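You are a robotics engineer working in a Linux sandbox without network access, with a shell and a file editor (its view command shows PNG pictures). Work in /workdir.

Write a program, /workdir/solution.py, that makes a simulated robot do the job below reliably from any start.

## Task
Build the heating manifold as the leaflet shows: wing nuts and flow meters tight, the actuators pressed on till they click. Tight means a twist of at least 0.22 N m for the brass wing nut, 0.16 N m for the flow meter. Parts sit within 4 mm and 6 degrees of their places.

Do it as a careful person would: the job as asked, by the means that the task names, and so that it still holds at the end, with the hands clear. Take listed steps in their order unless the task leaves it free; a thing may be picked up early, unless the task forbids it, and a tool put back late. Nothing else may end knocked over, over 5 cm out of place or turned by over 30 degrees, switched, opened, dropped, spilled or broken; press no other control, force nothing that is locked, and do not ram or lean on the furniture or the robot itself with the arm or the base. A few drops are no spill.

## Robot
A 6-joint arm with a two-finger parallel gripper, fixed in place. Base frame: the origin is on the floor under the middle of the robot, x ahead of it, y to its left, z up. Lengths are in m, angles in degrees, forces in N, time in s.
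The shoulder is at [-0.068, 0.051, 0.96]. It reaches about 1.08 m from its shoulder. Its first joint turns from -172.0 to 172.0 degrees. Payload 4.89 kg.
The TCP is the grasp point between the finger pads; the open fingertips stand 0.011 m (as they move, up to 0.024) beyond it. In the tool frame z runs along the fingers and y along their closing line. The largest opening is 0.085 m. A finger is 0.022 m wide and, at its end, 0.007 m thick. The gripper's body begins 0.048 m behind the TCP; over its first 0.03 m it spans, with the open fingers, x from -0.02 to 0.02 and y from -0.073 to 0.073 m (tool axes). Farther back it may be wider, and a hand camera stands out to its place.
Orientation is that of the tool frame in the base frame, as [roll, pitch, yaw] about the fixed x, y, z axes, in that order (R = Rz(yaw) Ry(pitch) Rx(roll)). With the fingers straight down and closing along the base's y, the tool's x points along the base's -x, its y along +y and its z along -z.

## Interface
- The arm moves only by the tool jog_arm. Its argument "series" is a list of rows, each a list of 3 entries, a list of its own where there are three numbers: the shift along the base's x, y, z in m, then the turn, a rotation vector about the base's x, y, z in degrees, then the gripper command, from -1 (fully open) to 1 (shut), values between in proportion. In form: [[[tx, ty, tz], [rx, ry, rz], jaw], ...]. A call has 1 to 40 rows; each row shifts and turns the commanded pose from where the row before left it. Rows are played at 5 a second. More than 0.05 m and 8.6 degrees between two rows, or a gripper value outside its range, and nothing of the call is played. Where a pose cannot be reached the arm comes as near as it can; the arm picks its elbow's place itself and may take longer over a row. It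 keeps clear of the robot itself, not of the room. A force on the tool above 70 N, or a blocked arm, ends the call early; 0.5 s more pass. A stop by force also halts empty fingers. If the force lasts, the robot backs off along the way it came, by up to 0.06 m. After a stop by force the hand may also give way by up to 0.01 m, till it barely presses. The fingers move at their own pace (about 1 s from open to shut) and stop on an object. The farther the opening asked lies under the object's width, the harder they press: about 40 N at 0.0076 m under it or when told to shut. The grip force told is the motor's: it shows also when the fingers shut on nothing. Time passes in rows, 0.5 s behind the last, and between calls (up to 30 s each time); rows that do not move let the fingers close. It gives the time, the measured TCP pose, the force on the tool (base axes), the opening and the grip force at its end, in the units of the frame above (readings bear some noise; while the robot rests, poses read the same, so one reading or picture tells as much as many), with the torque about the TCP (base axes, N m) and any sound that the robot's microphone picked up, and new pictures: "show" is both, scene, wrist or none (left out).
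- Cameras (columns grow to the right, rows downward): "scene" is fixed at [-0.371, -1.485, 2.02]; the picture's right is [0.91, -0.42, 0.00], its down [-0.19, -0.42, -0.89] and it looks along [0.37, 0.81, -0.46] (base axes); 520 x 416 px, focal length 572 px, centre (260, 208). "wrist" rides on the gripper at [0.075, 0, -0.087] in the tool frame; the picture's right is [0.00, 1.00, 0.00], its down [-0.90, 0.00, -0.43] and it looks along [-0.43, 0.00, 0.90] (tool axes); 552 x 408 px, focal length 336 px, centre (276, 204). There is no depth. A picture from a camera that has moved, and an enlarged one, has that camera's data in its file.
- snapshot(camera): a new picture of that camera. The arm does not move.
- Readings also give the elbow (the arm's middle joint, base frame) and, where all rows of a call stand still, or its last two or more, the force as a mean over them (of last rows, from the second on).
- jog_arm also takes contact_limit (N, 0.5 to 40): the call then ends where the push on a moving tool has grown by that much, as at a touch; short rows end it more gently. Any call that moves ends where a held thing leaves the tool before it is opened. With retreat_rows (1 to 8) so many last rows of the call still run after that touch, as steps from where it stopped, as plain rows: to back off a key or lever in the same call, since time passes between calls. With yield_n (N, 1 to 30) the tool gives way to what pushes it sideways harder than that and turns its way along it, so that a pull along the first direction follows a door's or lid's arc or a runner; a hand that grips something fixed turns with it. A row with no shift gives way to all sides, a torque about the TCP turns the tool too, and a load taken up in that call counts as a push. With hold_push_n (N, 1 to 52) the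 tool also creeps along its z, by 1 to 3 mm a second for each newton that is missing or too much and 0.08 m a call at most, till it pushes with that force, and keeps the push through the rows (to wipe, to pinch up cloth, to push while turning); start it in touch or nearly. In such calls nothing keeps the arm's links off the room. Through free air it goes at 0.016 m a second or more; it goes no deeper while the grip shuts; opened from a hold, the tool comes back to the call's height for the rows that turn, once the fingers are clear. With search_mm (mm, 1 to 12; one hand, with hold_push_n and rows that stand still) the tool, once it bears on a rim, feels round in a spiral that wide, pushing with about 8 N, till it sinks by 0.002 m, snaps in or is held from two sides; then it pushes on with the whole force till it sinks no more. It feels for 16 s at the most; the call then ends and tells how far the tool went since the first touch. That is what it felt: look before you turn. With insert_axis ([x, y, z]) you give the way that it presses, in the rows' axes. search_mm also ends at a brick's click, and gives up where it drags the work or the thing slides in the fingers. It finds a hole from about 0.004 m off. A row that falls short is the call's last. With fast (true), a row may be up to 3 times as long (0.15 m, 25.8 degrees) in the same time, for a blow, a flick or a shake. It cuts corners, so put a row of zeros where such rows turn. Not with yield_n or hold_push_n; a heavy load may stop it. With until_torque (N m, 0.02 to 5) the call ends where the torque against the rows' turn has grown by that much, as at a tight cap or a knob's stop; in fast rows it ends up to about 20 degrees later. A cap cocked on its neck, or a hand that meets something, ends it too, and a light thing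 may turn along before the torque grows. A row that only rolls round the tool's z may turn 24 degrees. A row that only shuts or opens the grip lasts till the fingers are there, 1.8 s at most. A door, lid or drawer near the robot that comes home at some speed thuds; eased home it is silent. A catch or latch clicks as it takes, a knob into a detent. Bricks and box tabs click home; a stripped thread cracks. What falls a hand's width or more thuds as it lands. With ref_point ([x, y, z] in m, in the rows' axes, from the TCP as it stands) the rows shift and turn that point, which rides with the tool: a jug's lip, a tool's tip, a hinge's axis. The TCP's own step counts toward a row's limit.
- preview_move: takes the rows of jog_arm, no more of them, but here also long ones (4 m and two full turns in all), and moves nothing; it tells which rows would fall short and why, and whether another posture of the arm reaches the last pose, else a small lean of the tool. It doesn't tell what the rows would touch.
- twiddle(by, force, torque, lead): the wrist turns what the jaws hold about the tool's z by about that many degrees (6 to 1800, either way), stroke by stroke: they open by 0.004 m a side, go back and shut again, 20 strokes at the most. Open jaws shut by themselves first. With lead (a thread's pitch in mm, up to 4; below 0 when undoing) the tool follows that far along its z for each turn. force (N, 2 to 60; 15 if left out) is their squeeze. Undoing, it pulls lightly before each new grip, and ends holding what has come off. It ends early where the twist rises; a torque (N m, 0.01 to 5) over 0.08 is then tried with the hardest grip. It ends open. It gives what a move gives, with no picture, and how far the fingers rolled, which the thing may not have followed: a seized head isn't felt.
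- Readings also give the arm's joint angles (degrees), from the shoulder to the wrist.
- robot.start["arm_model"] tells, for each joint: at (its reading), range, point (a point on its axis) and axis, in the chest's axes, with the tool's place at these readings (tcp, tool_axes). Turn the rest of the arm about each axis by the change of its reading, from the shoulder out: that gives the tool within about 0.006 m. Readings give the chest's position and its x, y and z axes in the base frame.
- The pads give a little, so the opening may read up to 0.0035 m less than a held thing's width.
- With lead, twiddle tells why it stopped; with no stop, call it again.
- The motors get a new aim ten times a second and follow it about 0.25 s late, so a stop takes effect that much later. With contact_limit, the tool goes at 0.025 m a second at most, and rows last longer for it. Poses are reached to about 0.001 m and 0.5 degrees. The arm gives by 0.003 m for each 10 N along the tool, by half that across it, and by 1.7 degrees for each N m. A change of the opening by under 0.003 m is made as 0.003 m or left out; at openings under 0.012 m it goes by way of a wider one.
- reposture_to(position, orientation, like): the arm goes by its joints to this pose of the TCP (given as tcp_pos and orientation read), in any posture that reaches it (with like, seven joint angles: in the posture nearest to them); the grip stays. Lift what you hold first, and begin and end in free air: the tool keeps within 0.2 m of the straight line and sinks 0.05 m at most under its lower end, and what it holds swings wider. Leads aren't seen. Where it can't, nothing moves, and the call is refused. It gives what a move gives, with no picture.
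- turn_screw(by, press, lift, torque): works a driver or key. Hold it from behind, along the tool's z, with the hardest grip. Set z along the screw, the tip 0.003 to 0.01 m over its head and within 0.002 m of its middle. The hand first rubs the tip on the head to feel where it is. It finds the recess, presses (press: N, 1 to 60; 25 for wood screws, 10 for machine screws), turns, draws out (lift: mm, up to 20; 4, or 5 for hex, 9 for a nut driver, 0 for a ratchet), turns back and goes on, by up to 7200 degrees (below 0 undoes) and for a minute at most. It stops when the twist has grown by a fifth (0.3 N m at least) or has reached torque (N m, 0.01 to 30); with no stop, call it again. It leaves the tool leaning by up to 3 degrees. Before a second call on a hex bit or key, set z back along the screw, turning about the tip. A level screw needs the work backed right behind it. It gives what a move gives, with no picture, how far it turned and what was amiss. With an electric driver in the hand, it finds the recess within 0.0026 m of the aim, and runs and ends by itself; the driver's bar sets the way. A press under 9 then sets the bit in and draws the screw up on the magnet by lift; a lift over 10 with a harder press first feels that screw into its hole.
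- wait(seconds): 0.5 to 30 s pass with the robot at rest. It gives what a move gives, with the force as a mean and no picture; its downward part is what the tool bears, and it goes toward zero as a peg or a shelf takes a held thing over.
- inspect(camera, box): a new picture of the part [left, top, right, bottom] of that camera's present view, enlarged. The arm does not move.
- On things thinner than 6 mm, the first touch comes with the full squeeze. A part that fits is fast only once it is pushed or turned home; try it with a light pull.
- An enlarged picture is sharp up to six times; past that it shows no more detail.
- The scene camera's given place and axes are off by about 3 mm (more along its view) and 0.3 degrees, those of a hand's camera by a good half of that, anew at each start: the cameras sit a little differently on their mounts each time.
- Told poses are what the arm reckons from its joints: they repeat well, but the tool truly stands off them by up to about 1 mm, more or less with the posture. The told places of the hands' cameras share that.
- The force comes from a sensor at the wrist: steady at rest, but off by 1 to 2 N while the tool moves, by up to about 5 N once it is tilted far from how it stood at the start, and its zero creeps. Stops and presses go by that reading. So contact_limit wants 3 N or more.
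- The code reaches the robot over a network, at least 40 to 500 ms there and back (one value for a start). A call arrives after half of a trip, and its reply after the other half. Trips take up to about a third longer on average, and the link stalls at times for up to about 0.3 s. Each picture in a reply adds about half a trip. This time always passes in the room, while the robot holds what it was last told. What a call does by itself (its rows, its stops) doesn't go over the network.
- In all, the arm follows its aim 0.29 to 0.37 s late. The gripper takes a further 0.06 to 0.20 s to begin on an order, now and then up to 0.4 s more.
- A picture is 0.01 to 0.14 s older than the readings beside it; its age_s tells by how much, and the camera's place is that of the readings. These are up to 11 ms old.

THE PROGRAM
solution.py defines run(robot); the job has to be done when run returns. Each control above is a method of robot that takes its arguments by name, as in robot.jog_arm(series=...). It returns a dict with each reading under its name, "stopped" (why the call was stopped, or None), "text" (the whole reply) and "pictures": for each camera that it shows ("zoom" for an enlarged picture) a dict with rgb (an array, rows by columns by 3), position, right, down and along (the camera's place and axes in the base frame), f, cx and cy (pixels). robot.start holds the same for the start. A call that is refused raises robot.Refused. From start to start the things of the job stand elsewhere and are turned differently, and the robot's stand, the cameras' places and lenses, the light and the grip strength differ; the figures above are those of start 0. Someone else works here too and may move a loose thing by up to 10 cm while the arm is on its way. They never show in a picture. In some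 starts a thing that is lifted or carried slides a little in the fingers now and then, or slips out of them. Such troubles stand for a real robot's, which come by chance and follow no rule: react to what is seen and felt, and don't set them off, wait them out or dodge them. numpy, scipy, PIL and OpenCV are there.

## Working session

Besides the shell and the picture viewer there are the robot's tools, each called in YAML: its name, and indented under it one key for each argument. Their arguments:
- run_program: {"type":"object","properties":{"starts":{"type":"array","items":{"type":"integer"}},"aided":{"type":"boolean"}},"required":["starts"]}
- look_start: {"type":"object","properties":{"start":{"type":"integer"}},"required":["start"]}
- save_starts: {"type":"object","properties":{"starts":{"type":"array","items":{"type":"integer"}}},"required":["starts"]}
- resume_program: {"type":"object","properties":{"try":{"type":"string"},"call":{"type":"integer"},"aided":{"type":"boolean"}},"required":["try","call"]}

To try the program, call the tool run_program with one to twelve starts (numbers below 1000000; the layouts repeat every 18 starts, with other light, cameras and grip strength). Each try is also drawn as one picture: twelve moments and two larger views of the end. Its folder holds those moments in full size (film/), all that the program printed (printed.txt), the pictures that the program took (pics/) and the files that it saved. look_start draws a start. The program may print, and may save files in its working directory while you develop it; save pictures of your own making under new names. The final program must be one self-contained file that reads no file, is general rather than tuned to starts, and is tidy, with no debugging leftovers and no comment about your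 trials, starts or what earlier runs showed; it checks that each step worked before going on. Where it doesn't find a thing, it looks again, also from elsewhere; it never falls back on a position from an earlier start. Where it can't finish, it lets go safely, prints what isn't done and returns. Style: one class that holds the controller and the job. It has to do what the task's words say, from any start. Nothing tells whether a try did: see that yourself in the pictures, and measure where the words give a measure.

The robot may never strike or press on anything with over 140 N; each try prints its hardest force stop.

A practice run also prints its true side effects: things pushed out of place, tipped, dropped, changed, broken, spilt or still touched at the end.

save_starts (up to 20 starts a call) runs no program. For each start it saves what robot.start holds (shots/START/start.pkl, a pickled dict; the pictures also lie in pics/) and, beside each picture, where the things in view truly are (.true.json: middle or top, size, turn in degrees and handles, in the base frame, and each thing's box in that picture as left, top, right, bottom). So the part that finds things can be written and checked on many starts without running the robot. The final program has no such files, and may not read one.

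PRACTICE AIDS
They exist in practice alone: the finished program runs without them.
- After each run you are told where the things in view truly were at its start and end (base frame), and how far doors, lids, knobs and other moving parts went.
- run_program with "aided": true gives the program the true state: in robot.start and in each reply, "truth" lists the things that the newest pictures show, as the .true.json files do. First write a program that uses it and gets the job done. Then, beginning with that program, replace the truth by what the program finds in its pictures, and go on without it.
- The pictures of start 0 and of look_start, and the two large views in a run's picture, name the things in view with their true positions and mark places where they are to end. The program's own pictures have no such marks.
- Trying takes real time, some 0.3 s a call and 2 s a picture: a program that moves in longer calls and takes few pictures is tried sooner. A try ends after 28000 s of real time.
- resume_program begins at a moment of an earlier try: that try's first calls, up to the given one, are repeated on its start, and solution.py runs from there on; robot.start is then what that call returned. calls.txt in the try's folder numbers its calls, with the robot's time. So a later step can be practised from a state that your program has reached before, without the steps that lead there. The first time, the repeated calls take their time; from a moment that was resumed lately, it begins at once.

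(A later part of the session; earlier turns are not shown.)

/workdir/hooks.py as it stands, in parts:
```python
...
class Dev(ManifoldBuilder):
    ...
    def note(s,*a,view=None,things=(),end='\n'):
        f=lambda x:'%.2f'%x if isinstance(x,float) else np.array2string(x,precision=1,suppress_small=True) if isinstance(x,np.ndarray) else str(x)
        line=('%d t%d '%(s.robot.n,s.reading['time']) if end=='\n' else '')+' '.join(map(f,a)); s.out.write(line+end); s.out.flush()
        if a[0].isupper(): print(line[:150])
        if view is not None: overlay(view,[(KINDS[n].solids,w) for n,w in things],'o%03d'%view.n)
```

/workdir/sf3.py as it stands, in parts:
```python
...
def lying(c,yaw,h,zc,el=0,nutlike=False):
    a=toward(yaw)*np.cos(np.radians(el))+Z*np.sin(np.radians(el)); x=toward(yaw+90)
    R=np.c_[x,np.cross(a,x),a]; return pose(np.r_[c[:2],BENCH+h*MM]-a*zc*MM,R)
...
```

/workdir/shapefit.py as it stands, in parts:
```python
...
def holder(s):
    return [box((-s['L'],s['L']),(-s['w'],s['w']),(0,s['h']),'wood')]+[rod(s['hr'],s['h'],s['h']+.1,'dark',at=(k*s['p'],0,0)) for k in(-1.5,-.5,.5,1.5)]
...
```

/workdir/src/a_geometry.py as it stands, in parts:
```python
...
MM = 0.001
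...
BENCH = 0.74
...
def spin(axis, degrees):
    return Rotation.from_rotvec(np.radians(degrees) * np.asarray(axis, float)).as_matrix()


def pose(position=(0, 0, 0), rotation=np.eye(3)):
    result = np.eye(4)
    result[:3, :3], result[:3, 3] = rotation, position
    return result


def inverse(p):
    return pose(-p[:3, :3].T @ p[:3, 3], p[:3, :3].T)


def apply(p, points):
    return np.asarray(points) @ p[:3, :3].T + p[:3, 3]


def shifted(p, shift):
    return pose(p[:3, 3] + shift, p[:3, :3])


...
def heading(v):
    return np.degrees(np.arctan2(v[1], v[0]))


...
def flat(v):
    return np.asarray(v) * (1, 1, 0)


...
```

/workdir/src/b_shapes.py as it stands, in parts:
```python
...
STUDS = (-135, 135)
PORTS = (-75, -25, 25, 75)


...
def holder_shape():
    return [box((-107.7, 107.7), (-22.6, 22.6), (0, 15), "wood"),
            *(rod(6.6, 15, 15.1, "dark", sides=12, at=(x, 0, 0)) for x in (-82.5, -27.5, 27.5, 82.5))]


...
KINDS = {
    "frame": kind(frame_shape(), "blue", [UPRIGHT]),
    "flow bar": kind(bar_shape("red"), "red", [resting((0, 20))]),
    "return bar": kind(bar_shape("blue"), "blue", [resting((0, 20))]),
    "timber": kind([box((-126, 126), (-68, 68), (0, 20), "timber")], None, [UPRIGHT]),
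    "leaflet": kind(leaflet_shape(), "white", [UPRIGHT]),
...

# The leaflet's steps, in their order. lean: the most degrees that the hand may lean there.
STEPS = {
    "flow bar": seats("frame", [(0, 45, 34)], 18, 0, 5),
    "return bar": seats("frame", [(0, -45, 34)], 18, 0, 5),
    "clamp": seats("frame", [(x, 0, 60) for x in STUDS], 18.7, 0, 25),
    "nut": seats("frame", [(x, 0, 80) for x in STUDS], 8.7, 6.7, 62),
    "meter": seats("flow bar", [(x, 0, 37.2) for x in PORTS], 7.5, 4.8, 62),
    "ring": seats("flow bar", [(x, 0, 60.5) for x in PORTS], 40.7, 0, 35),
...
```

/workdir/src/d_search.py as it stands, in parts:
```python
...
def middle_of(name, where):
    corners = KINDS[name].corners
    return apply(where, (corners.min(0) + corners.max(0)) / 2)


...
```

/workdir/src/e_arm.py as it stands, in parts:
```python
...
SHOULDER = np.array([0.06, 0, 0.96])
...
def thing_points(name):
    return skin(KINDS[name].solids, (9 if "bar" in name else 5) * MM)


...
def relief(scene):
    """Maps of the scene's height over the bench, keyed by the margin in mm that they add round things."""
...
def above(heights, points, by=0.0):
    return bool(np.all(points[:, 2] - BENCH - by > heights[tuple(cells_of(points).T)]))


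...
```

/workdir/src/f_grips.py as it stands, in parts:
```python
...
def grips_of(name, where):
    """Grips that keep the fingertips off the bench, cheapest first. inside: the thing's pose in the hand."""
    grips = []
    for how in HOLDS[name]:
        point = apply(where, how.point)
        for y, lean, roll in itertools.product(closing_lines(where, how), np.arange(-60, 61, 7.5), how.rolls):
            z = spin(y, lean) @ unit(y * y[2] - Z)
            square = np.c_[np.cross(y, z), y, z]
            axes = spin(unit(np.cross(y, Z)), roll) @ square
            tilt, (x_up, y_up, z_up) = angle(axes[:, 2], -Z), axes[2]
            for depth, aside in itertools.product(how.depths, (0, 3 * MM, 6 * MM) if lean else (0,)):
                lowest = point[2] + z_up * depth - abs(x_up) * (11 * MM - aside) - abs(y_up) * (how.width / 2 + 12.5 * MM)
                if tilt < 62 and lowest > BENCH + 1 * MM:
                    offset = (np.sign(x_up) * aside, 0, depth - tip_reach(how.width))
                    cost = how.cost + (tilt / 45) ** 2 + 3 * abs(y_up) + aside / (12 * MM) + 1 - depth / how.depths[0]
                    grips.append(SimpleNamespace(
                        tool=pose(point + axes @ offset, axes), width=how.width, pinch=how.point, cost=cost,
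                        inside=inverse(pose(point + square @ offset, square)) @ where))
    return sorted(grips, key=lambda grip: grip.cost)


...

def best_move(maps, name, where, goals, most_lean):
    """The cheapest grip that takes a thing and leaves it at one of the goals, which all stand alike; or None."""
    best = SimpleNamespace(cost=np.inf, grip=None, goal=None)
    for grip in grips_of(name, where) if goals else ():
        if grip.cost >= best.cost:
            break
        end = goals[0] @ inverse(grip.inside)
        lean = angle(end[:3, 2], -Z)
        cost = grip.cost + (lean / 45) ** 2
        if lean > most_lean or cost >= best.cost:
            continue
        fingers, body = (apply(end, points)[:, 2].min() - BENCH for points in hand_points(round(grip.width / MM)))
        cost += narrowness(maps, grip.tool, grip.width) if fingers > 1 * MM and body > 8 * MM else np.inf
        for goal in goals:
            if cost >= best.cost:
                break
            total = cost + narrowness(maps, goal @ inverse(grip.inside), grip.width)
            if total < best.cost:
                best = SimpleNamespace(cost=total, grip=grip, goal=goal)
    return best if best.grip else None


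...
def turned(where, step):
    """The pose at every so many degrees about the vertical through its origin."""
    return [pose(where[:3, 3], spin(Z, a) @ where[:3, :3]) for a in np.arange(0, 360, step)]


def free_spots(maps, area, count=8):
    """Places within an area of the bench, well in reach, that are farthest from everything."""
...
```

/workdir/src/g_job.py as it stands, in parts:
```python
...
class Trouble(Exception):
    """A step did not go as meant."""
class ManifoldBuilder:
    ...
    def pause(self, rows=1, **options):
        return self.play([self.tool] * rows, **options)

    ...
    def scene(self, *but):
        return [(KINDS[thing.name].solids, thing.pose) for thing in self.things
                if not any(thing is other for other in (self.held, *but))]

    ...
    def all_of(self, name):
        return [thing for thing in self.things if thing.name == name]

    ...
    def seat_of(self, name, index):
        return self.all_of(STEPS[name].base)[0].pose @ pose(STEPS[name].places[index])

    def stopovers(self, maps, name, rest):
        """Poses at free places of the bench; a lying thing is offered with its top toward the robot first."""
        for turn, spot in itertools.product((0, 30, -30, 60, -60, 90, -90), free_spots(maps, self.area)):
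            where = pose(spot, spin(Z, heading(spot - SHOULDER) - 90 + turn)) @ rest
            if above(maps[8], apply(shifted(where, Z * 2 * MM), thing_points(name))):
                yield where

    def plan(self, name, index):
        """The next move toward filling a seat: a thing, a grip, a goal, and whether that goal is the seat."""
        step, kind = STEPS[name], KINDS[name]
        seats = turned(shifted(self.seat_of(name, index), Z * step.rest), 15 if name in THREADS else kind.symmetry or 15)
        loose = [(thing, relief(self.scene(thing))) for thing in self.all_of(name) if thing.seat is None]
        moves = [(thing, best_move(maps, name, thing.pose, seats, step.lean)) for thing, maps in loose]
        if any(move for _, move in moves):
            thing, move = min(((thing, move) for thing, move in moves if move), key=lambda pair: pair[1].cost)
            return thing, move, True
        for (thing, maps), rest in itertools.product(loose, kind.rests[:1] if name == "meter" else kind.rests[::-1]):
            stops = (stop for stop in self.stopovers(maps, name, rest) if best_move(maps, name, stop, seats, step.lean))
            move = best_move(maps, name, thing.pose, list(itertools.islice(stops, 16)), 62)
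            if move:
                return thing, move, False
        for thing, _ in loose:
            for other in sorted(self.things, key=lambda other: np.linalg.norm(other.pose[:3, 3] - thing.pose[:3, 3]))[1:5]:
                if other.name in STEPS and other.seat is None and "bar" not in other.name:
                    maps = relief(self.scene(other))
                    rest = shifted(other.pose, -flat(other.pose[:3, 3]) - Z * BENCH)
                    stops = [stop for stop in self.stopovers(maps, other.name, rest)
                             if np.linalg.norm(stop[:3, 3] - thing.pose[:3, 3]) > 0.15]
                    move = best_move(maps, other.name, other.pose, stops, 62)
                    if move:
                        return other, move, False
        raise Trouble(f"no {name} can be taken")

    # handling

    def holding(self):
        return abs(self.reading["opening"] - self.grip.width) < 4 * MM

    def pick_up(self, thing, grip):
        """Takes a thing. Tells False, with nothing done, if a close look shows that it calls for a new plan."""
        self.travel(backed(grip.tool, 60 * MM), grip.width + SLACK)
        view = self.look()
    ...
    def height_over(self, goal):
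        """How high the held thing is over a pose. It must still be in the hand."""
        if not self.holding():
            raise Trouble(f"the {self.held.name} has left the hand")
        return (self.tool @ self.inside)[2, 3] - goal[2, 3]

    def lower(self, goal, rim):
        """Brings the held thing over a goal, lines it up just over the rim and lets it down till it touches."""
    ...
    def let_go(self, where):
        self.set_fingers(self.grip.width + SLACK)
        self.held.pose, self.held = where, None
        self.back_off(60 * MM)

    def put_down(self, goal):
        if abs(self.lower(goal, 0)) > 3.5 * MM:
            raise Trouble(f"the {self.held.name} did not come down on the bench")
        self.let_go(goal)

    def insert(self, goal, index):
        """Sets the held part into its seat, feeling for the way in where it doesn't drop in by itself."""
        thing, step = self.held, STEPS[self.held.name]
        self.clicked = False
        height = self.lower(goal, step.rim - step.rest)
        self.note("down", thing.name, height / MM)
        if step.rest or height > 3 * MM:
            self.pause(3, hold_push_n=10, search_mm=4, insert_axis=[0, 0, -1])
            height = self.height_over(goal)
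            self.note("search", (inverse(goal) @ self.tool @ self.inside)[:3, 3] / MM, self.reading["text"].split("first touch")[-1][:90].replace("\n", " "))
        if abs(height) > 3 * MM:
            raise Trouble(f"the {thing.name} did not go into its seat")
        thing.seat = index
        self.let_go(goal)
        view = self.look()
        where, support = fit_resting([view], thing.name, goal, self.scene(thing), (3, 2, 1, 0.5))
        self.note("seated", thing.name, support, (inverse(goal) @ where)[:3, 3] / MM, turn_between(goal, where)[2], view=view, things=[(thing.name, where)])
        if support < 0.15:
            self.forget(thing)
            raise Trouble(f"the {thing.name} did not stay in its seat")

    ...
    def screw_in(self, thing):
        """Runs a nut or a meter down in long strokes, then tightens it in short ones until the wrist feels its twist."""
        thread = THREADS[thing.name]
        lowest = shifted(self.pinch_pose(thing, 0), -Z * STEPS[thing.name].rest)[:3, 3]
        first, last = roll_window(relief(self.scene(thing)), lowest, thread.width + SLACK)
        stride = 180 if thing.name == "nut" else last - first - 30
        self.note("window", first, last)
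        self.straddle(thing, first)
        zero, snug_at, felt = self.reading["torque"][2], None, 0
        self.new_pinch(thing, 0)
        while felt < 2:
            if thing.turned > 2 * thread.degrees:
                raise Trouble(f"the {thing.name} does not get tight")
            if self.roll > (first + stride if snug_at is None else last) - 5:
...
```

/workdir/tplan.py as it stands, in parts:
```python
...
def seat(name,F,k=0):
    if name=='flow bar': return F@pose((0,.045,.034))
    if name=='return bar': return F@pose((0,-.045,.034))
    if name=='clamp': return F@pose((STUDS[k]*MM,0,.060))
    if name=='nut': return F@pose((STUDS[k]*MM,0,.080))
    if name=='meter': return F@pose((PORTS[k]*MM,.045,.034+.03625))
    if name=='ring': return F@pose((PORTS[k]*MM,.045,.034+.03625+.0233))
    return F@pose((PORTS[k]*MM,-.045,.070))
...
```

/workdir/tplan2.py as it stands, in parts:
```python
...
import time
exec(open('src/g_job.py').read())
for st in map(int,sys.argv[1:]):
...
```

```bash
cd /workdir; python3 - <<'EOF'
s=open('src/g_job.py').read()
i=s.index('    def stopovers'); j=s.index('    # handling')
s=s[:i]+'''    def stopovers(self, maps, name, rest):
        """Poses at free places, those with the top toward the robot first. A meter stands up in the holder."""
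        if name == "meter" and rest[2, 2] > 0.9 and self.all_of("holder"):
            holes = [self.all_of("holder")[0].pose @ pose((x * MM, 0, 6.5 * MM)) for x in HOLES]
            return [where for hole in holes if above(maps[8], apply(hole, [Z * 15 * MM])) for where in turned(hole, 30)]
        poses = [pose(spot, spin(Z, heading(spot - SHOULDER) - 90 + turn)) @ rest
                 for turn, spot in itertools.product((0, 30, -30, 60, -60, 90, -90, 135, -135, 180), free_spots(maps, self.area, 5))]
        return [where for where in poses if above(maps[8], apply(shifted(where, Z * 2 * MM), thing_points(name)))]

    def plan(self, name, index):
        """The next move toward filling a seat: the thing, its move, and whether that ends in the seat.

        Where no grip suits both ends, the thing first goes to a stopover from which one does: standing if
        possible, else lying. Where it can't be taken at all, a neighbour is moved out of the way.
        """
        step, kind = STEPS[name], KINDS[name]
        seats = turned(shifted(self.seat_of(name, index), Z * step.rest), 15 if name == "nut" else kind.symmetry or 15)
        loose = [SimpleNamespace(thing=thing, maps=relief(self.scene(thing)), stages=[(seats, step.lean)])
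                 for thing in self.all_of(name) if thing.seat is None]
        for rest in [None, *sorted(kind.rests, key=lambda rest: -rest[2, 2])[:0 if "bar" in name else 2]]:
            for one in loose if rest is not None else ():
                useful = (stop for stop in self.stopovers(one.maps, name, rest)
                          if any(best_move(one.maps, name, stop, *stage, enough=np.inf) for stage in one.stages))
                one.stages.append((list(itertools.islice(useful, 48 if rest[2, 2] > 0.9 else 20)), MOST_LEAN))
            moves = [(best_move(one.maps, name, one.thing.pose, *one.stages[-1]), one.thing) for one in loose]
            if any(move for move, _ in moves):
                move, thing = min((pair for pair in moves if pair[0]), key=lambda pair: pair[0].cost)
                return thing, move, rest is None
        for one in loose:
            place = middle_of(name, one.thing.pose)
            others = [other for other in self.things if other.name in STEPS and other.seat is None and other is not one.thing]
            for other in sorted(others, key=lambda other: np.linalg.norm(middle_of(other.name, other.pose) - place))[:3]:
                maps, rest = relief(self.scene(other)), shifted(other.pose, -flat(other.pose[:3, 3]) - Z * BENCH)
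                stops = [stop for stop in self.stopovers(maps, other.name, rest) if np.linalg.norm(stop[:3, 3] - place) > 0.15]
                move = "bar" not in other.name and best_move(maps, other.name, other.pose, stops, MOST_LEAN)
                if move:
                    return other, move, False
        raise Trouble(f"no {name} can be taken")

'''+s[j:]
s=s.replace('stride = 180 if thing.name == "nut" else last - first - 30','stride = 180 if thing.name == "nut" else last - first')
old=s[s.index('    def put_down'):s.index('    def insert')]
s=s.replace(old,'''    def feel_in(self, goal):
        """Lets the held thing feel its way into a hole or on to a peg."""
        self.pause(3, hold_push_n=10, search_mm=4, insert_axis=[0, 0, -1])
        self.note("search", (inverse(goal) @ self.tool @ self.inside)[:3, 3] / MM, self.reading["text"].split("first touch")[-1][:90].replace("\\n", " "))
        return self.height_over(goal)

    def put_down(self, goal):
        in_holder = self.held.name == "meter" and goal[2, 2] > 0.9
        height = self.lower(goal, 8.5 * MM * in_holder)
        self.note("put", self.held.name, height / MM)
        if in_holder and height > 3 * MM:
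            height = self.feel_in(goal)
        if abs(height) > 3.5 * MM:
            raise Trouble(f"the {self.held.name} did not come down where it should")
        self.let_go(goal)

''')
old=s[s.index('            self.pause(3, hold_push_n=10, search_mm=4, insert_axis=[0, 0, -1])\n            height'):s.index('        if abs(height) > 3 * MM:\n            raise Trouble(f"the {thing.name} did not go')]
s=s.replace(old,'            height = self.feel_in(goal)\n')
open('src/g_job.py','w').write(s)
s=open('src/b_shapes.py').read()
s=s.replace("PORTS = (-75, -25, 25, 75)","PORTS = (-75, -25, 25, 75)\nHOLES = (-82.5, -27.5, 27.5, 82.5)").replace("for x in (-82.5, -27.5, 27.5, 82.5))","for x in HOLES)")
s=s.replace("[(x, 0, 37.2) for x in PORTS]","[(x, 0, 37.2) for x in sorted(PORTS, key=abs, reverse=True)]").replace("7, 62),","7, MOST_LEAN),").replace("8, 62),","8, MOST_LEAN),")
s=s.replace("# The leaflet's steps","MOST_LEAN = 62\n\n# The leaflet's steps")
open('src/b_shapes.py','w').write(s)
s=open('src/f_grips.py').read()
s=s.replace("goals, most_lean):","goals, most_lean, enough=0.0):").replace("""        if grip.cost >= best.cost:
            break
        end""","""        if grip.cost >= best.cost or best.cost < enough:
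            break
        end""").replace("if tilt < 62 and","if tilt < MOST_LEAN and")
open('src/f_grips.py','w').write(s)
EOF
export OMP_NUM_THREADS=1 OPENBLAS_NUM_THREADS=1; timeout 560 python3 tplan2.py 0 2 9 1 3 4 & timeout 560 python3 tplan2.py 5 8 13 14 16 17; wait
```

```text
0 42s f:0 r:0 c:0 c:0 n:45,w320 n:M89/7,45,w320 m:45,w320 m:37,w320 m:M98/14,52,w110 m:M98/29,52,w100 r:0 r:0 r:0 r:29 a:45 a:37 a:45 a:M89/7,45
5 70s f:0 r:0 c:0 c:0 n:44,w320 n:37,w320 m:59,w320 m:59,w320 m:37,w110 m:RM0/0,RM0/0,RM0/0,RM0/0,RM0/0,RM0/0 r:0 r:0 r:0 r:0 a:45 a:31 a:35 a:M89/0,45
2 84s f:0 r:0 c:0 c:19 n:45,w320 n:45,w320 m:52,w320 m:52,w320 m:M98/0,52,w110 m:RM0/7,RM0/0,RM0/0,RM0/0,RM0/0,RM0/0 r:0 r:0 r:0 r:0 a:45 a:45 a:45 a:29
8 70s f:0 r:0 c:0 c:0 n:45,w320 n:M89/7,45,w320 m:52,w320 m:M98/0,52,w320 m:M98/0!,52,w110 m:M98/0,52,w100 r:0 r:0 r:0 r:0 a:29 a:31 a:31 a:M89/14,45
13 20s f:0 r:0 c:0 c:0 n:45,w320 n:M89/0,45,w320 m:52,w320 m:45,w320 m:37,w110 m:M98/14,52,w110 r:0 r:0 r:0 r:14 a:45 a:45 a:45 a:41
14 40s f:0 r:0 c:0 c:0 n:29,w320 n:M89/0,45,w320 m:38,w320 m:M98/0,52,w320 m:M98/37,52,w110 m:FAIL r:0 r:0 r:0 r:7 a:45 a:29 a:31 a:M89/0,45
9 79s f:0 r:0 c:0 c:0 n:45,w320 n:M89/14,45,w320 m:52,w320 m:52,w320 m:37!,w100 m:RM0/0,RM0/0,RM0/0,RM0/0,RM0/0,RM0/0 r:0 r:0 r:0 r:0 a:45 a:31 a:M89/0,45 a:M89/14,45
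1 19s f:0 r:0 c:0 c:21 n:29,w320 n:M89/0,37,w320 m:52,w320 m:52,w320 m:37,w100 m:M98/22,37,w110 r:0 r:0 r:0 r:7 a:45 a:45 a:29 a:38
3 53s f:0 r:0 c:0 c:0 n:45,w320 n:M89/0,45,w320 m:52,w320 m:45,w320 m:M98/0,52,w110 m:M98/14,52,w110 r:0 r:0 r:0 r:14 a:45 a:45 a:M89/0,45 a:M89/7,45
16 78s f:0 r:0 c:0 c:0 n:45,w320 n:M89/0,37,w320 m:59,w320 m:52,w320 m:M98/0,52,w100 m:RM0/7,RM0/29,RM0/0,RM0/0,RM0/0,RM0/0 r:0 r:0 r:0 r:7 a:45 a:45 a:45 a:38
17 43s f:0 r:0 c:0 c:0 n:37,w320 n:37,w320 m:52,w320 m:52,w320 m:M98/7,52,w100 m:M98/22,52,w110 r:0 r:0 r:0 r:7 a:45 a:45 a:29 a:M89/0,45
4 64s f:0 r:0 c:0 c:0 n:29,w320 n:M89/0,45,w320 m:52,w320 m:59,w320 m:52,w110 m:59,w100 r:0 r:0 r:14 r:AM89/7,AM89/0,AM89/0,AM89/0,AM89/0,AM89/0 a:45 a:45 a:37 a:29
```

```bash
cd /workdir && wc -l src/*.py *.py
```

```text
   123 src/a_geometry.py
   148 src/b_shapes.py
   155 src/c_vision.py
   183 src/d_search.py
   169 src/e_arm.py
   127 src/f_grips.py
   531 src/g_job.py
    72 base.py
     2 body.py
    15 col.py
    38 dev.py
    39 hooks.py
    10 lg.py
    25 meas.py
     9 mk.py
    19 mm.py
    11 mont.py
    14 sf1.py
    26 sf2.py
    28 sf3.py
    84 shapefit.py
  1459 solution.py
     9 t1.py
     2 t2.py
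    27 tdet.py
    29 tdet2.py
    39 tplan.py
    22 tplan2.py
  3415 total
```

```bash
cd /workdir && cat src/a_geometry.py src/b_shapes.py
```

```text
"""Builds the heating manifold of the leaflet with one arm and its wrist camera.

Every part is a set of coloured convex solids. The same shapes are fitted to the
pictures and used to plan grips that keep the hand clear of everything else.
Poses are 4 x 4 matrices in metres; the shapes are written in millimetres.
"""
import functools
import itertools
from types import SimpleNamespace

import cv2
import numpy as np
from scipy.spatial import ConvexHull
from scipy.spatial.transform import Rotation

MM = 0.001
X, Y, Z = np.eye(3)
BENCH = 0.74


# ------------------------------------------------------------------- geometry

def unit(v):
    return v / np.linalg.norm(v, axis=-1, keepdims=True)


def spin(axis, degrees):
    return Rotation.from_rotvec(np.radians(degrees) * np.asarray(axis, float)).as_matrix()


def pose(position=(0, 0, 0), rotation=np.eye(3)):
    result = np.eye(4)
    result[:3, :3], result[:3, 3] = rotation, position
    return result


def inverse(p):
    return pose(-p[:3, :3].T @ p[:3, 3], p[:3, :3].T)


def apply(p, points):
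    return np.asarray(points) @ p[:3, :3].T + p[:3, 3]


def shifted(p, shift):
    return pose(p[:3, 3] + shift, p[:3, :3])


def turn_between(a, b):
    """The rotation vector, in degrees, that takes pose a to pose b."""
    return Rotation.from_matrix(b[:3, :3] @ a[:3, :3].T).as_rotvec(degrees=True)


def angle(a, b):
    return np.degrees(np.arccos(np.clip(unit(a) @ unit(b), -1, 1)))


def heading(v):
    return np.degrees(np.arctan2(v[1], v[0]))


def toward(degrees):
    return spin(Z, degrees) @ X


def flat(v):
    return np.asarray(v) * (1, 1, 0)


def ramp(x, low, high):
    return np.clip((x - low) / (high - low), 0, 1)


def solid(points, colour):
    """A convex solid with its face planes, and its edges with the normals beside each."""
    hull = ConvexHull(np.asarray(points, float) * MM)
    edges = []
    for i, neighbours in enumerate(hull.neighbors):
        for k, j in enumerate(neighbours):
            normals = hull.equations[[i, j], :3]
            if i < j and normals[0] @ normals[1] < 0.99999:
                edges.append([*hull.points[np.delete(hull.simplices[i], k)], *normals])
    corners = hull.points[hull.vertices]
    centre = (corners.min(0) + corners.max(0)) / 2
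    return SimpleNamespace(
        colour=colour, corners=corners, edges=np.array(edges), centre=centre,
        radius=np.linalg.norm(corners - centre, axis=1).max(),
        planes=np.unique(hull.equations.round(7) + 0.0, axis=0))


def box(xs, ys, zs, colour, bevel=0.0):
    corners = np.array(list(itertools.product(xs, ys, zs)), float)
    inward = np.sign(corners.mean(0) - corners) * bevel
    return solid(np.vstack([corners + inward * (1 - axis) for axis in np.eye(3)]), colour)


def lathe(profile, colour, sides=24, at=(0, 0, 0), axes=np.eye(3), phase=0.0):
    """A turned solid from its (radius, height) pairs."""
    turns = np.radians(phase + np.arange(sides) * 360 / sides)
    points = [(r * np.cos(t), r * np.sin(t), z) for r, z in profile for t in turns]
    return solid(np.array(points) @ axes.T + at, colour)


def rod(radius, bottom, top, colour, **how):
    return lathe([(radius, bottom), (radius, top)], colour, **how)


def first_hit(eye, rays, scene):
    """The depth at which each ray first meets the (solids, pose) pairs, and the colour there."""
    depth, colour = np.full(len(rays), np.inf), np.full(len(rays), "", dtype="U8")
    for solids, where in scene:
        start, ways = (eye - where[:3, 3]) @ where[:3, :3], rays @ where[:3, :3]
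        solids = [s for s in solids if s.colour != "glass"]
        offsets = np.array([s.centre for s in solids]) - start
        passing = (offsets @ ways.T) ** 2 > (np.sum(offsets ** 2, 1) - [s.radius ** 2 for s in solids])[:, None]
        for k in np.flatnonzero(passing.any(1)):
            near, planes = np.flatnonzero(passing[k]), solids[k].planes
            slope = planes[:, :3] @ ways[near].T + 1e-12
            reach = -(planes[:, :3] @ start + planes[:, 3])[:, None] / slope
            enter = np.where(slope < 0, reach, 0).max(0)
            hit = (enter < np.where(slope > 0, reach, np.inf).min(0)) & (enter < depth[near])
            depth[near[hit]], colour[near[hit]] = enter[hit], solids[k].colour
    return depth, colour


# --------------------------------------------------------------------- shapes

SIDES = (-1, 1)
ALONG_X = np.c_[Y, Z, X]
STUDS = (-135, 135)
PORTS = (-75, -25, 25, 75)
HOLES = (-82.5, -27.5, 27.5, 82.5)


def frame_shape():
    solids = [box((-160, 160), (-85, 85), (0, 6.5), "steel"),
              box((-109.6, 109.6), (67.5, 82.7), (6.5, 6.8), "red"),
              box((-109.6, 109.6), (-82.7, -67.5), (6.5, 6.8), "blue")]
    for x in STUDS:
        xs = (x - 10, x + 10)
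        solids += [box(xs, (-73.7, 73.7), (6.5, 34), "dark", 0.3), rod(4, 52, 88.7, "light", sides=12, at=(x, 0, 0))]
        solids += [box(xs, ys, (34, 52), "dark", 1.2) for ys in ((-73.7, -64.2), (-26, 26), (64.2, 73.7))]
    return solids


def bar_shape(colour):
    lengthwise = {"at": (0, 0, 18), "axes": ALONG_X}
    solids = [box((-148, 148), (-18, 18), (0, 36), "steel", 1.5),
              box((-117.8, -98.5), (-11.65, 11.65), (36, 36.2), colour),
              box((-191.2, -178.7), (-22.5, 22.5), (44.5, 56.5), colour, 2.5),
              rod(15, -205, -161.7, "steel", sides=12, **lengthwise),
              rod(10.3, 161.7, 171, "brass", sides=6, **lengthwise)]
    solids += [rod(22, 148 * k, 161.7 * k, "brass", sides=8, **lengthwise) for k in SIDES]
    for x in PORTS:
        solids.append(rod(9, -16, 0, "steel", sides=8, at=(x, 0, 0)))
        if colour == "red":
            solids += [rod(11.6, 36, 44.75, "brass", sides=6, at=(x, 0, 0), phase=30),
                       rod(6.5, 44.75, 44.9, "bore", sides=12, at=(x, 0, 0))]
        else:
            solids.append(rod(11.1, 36, 43.4, "light", at=(x, 0, 0)))
    return solids


def clamp_shape():
    return [box((-9.7, 9.7), (-70.6, 70.6), (10, 20), "black"), rod(5, 20, 20.1, "dark", sides=16),
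            *(box((-9.7, 9.7), (65 * k, 70.6 * k), (0, 10), "black") for k in SIDES)]


def nut_shape():
    wing = [(7.2, 2.5), (12, 4.2), (19.3, 14), (18.6, 20.2), (17, 22), (14.3, 22.5), (10.5, 21.4), (6.5, 11.5)]
    return [rod(8.32, 0, 11.05, "brass"),
            *(solid([(k * r, j * 1.74, z) for r, z in wing for j in SIDES], "brass") for k in SIDES)]


def meter_shape():
    return [lathe([(4.94, 0), (5.94, 1), (5.94, 8.5)], "brass", 12),
            lathe([(12.4, 8.5), (12.9, 9), (12.9, 22.8), (12.4, 23.3)], "brass", 12),
            rod(7.5, 23.3, 64, "glass", sides=12), rod(4.9, 50.3, 53.9, "pink", sides=12)]


def actuator_shape():
    return [rod(19.07, 0, 8.8, "grey"), rod(9.65, 52.7, 56, "blue"),
            lathe([(18.8, 8.8), (21.45, 11.8), (21.45, 46), (18.3, 52), (17.4, 52.7)], "white")]


def holder_shape():
    return [box((-107.7, 107.7), (-22.6, 22.6), (0, 15), "wood"),
            *(rod(6.6, 15, 15.1, "dark", sides=12, at=(x, 0, 0)) for x in HOLES)]


def leaflet_shape():
    return [solid([(x, y + k, z) for x in (-210, 210) for y, z in ((0, 0), (135, 265)) for k in (0, 3)], "white"),
            box((-210, 210), (3, 190), (0, 1), "paper")]


def carton_shape():
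    return [box((-70, 70), (-50, 50), (0, 89), "card"), box((-70, 70), (-19.4, 19.4), (89, 89.2), "blue"),
            *(box((-70, 70), (50 * k, 50.2 * k), (27.5, 62.3), "blue") for k in SIDES)]


def resting(middle, tilt=0.0, axis=X):
    """How a thing rests: tilted about an axis, its point (0, 0, middle[0]) at the height middle[1]."""
    rotation = spin(axis, tilt)
    return pose((Z * middle[1] - rotation @ Z * middle[0]) * MM, rotation)


def kind(solids, key, rests, count=1, symmetry=360):
    """key: the colour that gives it away. symmetry: the turn about its z that changes nothing."""
    return SimpleNamespace(solids=solids, key=key, rests=rests, count=count, symmetry=symmetry,
                           corners=np.vstack([s.corners for s in solids]))


UPRIGHT = np.eye(4)
KINDS = {
    "frame": kind(frame_shape(), "blue", [UPRIGHT]),
    "flow bar": kind(bar_shape("red"), "red", [resting((0, 20))]),
    "return bar": kind(bar_shape("blue"), "blue", [resting((0, 20))]),
    "timber": kind([box((-126, 126), (-68, 68), (0, 20), "timber")], None, [UPRIGHT]),
    "leaflet": kind(leaflet_shape(), "white", [UPRIGHT]),
    "carton": kind(carton_shape(), "blue", [UPRIGHT], symmetry=180),
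    "holder": kind(holder_shape(), "wood", [UPRIGHT], symmetry=180),
    "actuator": kind(actuator_shape(), "white", [resting((28, 21.5), 90), UPRIGHT], 4, 0),
    "clamp": kind(clamp_shape(), "black", [UPRIGHT, resting((10, 9.7), 90, Y), resting((10, 10), 180, Y)], 2, 180),
    "ring": kind([rod(14.5, 0, 15, "red", sides=16)], "red", [UPRIGHT, resting((7.5, 14.3), 90)], 4, 0),
    "meter": kind(meter_shape(), "brass", [resting((16, 13.8), 98), UPRIGHT], 4, 0),
    "nut": kind(nut_shape(), "brass", [resting((11, 8.4), 90), UPRIGHT], 2, 180),
}


def seats(base, places, rim, rest, lean):
    """Where a kind of part belongs on its base. It meets its mate at the height rim and drops on to the height rest."""
    return SimpleNamespace(base=base, places=np.array(places) * MM, rim=rim * MM, rest=rest * MM, lean=lean)


MOST_LEAN = 62

# The leaflet's steps, in their order. lean: the most degrees that the hand may lean there.
STEPS = {
    "flow bar": seats("frame", [(0, 45, 34)], 18, 0, 5),
    "return bar": seats("frame", [(0, -45, 34)], 18, 0, 5),
    "clamp": seats("frame", [(x, 0, 60) for x in STUDS], 18.7, 0, 25),
    "nut": seats("frame", [(x, 0, 80) for x in STUDS], 8.7, 6.7, MOST_LEAN),
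    "meter": seats("flow bar", [(x, 0, 37.2) for x in sorted(PORTS, key=abs, reverse=True)], 7.5, 4.8, MOST_LEAN),
    "ring": seats("flow bar", [(x, 0, 60.5) for x in PORTS], 40.7, 0, 35),
    "actuator": seats("return bar", [(x, 0, 36) for x in PORTS], 7.4, 1.7, MOST_LEAN),
}

# The degrees from the rim to the seat; the twist to give, in N m; where the fingertips pinch, and how wide.
THREADS = {
    "nut": SimpleNamespace(degrees=2100, twist=0.34, tips=5 * MM, width=38.3 * MM),
    "meter": SimpleNamespace(degrees=1060, twist=0.26, tips=11 * MM, width=25.4 * MM),
}


def tip_reach(opening):
    """How far the fingertips stand beyond the TCP."""
    return (11 + 57.1 * (np.sqrt(1 - (opening / MM / 114.2 - 0.103) ** 2) - 0.767)) * MM


@functools.lru_cache(maxsize=None)
def hand_shape(opening_mm):
    """The gripper, its camera and the last arm link, in the tool frame."""
    w, tip = opening_mm / 2, tip_reach(opening_mm * MM) / MM
    finger = [[(11, w, tip), (11, w + 7, tip), (11, w, tip - 38), (11, w + 7, tip - 38)],
              [(8, w + 7, tip - 5), (8, w + 13, tip - 7), (13, w + 7, tip - 38), (13, w + 15, tip - 36)],
              [(19, w + 3, tip - 41), (19, w + 12, tip - 40), (19, w + 14, tip - 46), (19, 20, -80), (19, 8, -76)],
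              [(14, w + 7, tip - 38), (14, w + 29, tip - 44), (14, w + 32, tip - 51),
               (14, 67, -66), (14, 66, -92), (14, 30, -92)]]
    solids = [solid([(i * x, k * y, z) for x, y, z in part for i in SIDES], "hand") for part in finger for k in SIDES]
    return solids + [box((-21, 21), (-42, 42), (-96, -56), "hand"), rod(40, -242, -94, "hand", sides=12),
                     box((-58, -30), (-17, 17), (-120, -78), "hand"), box((30, 96), (-17, 17), (-135, -79), "lens")]
```

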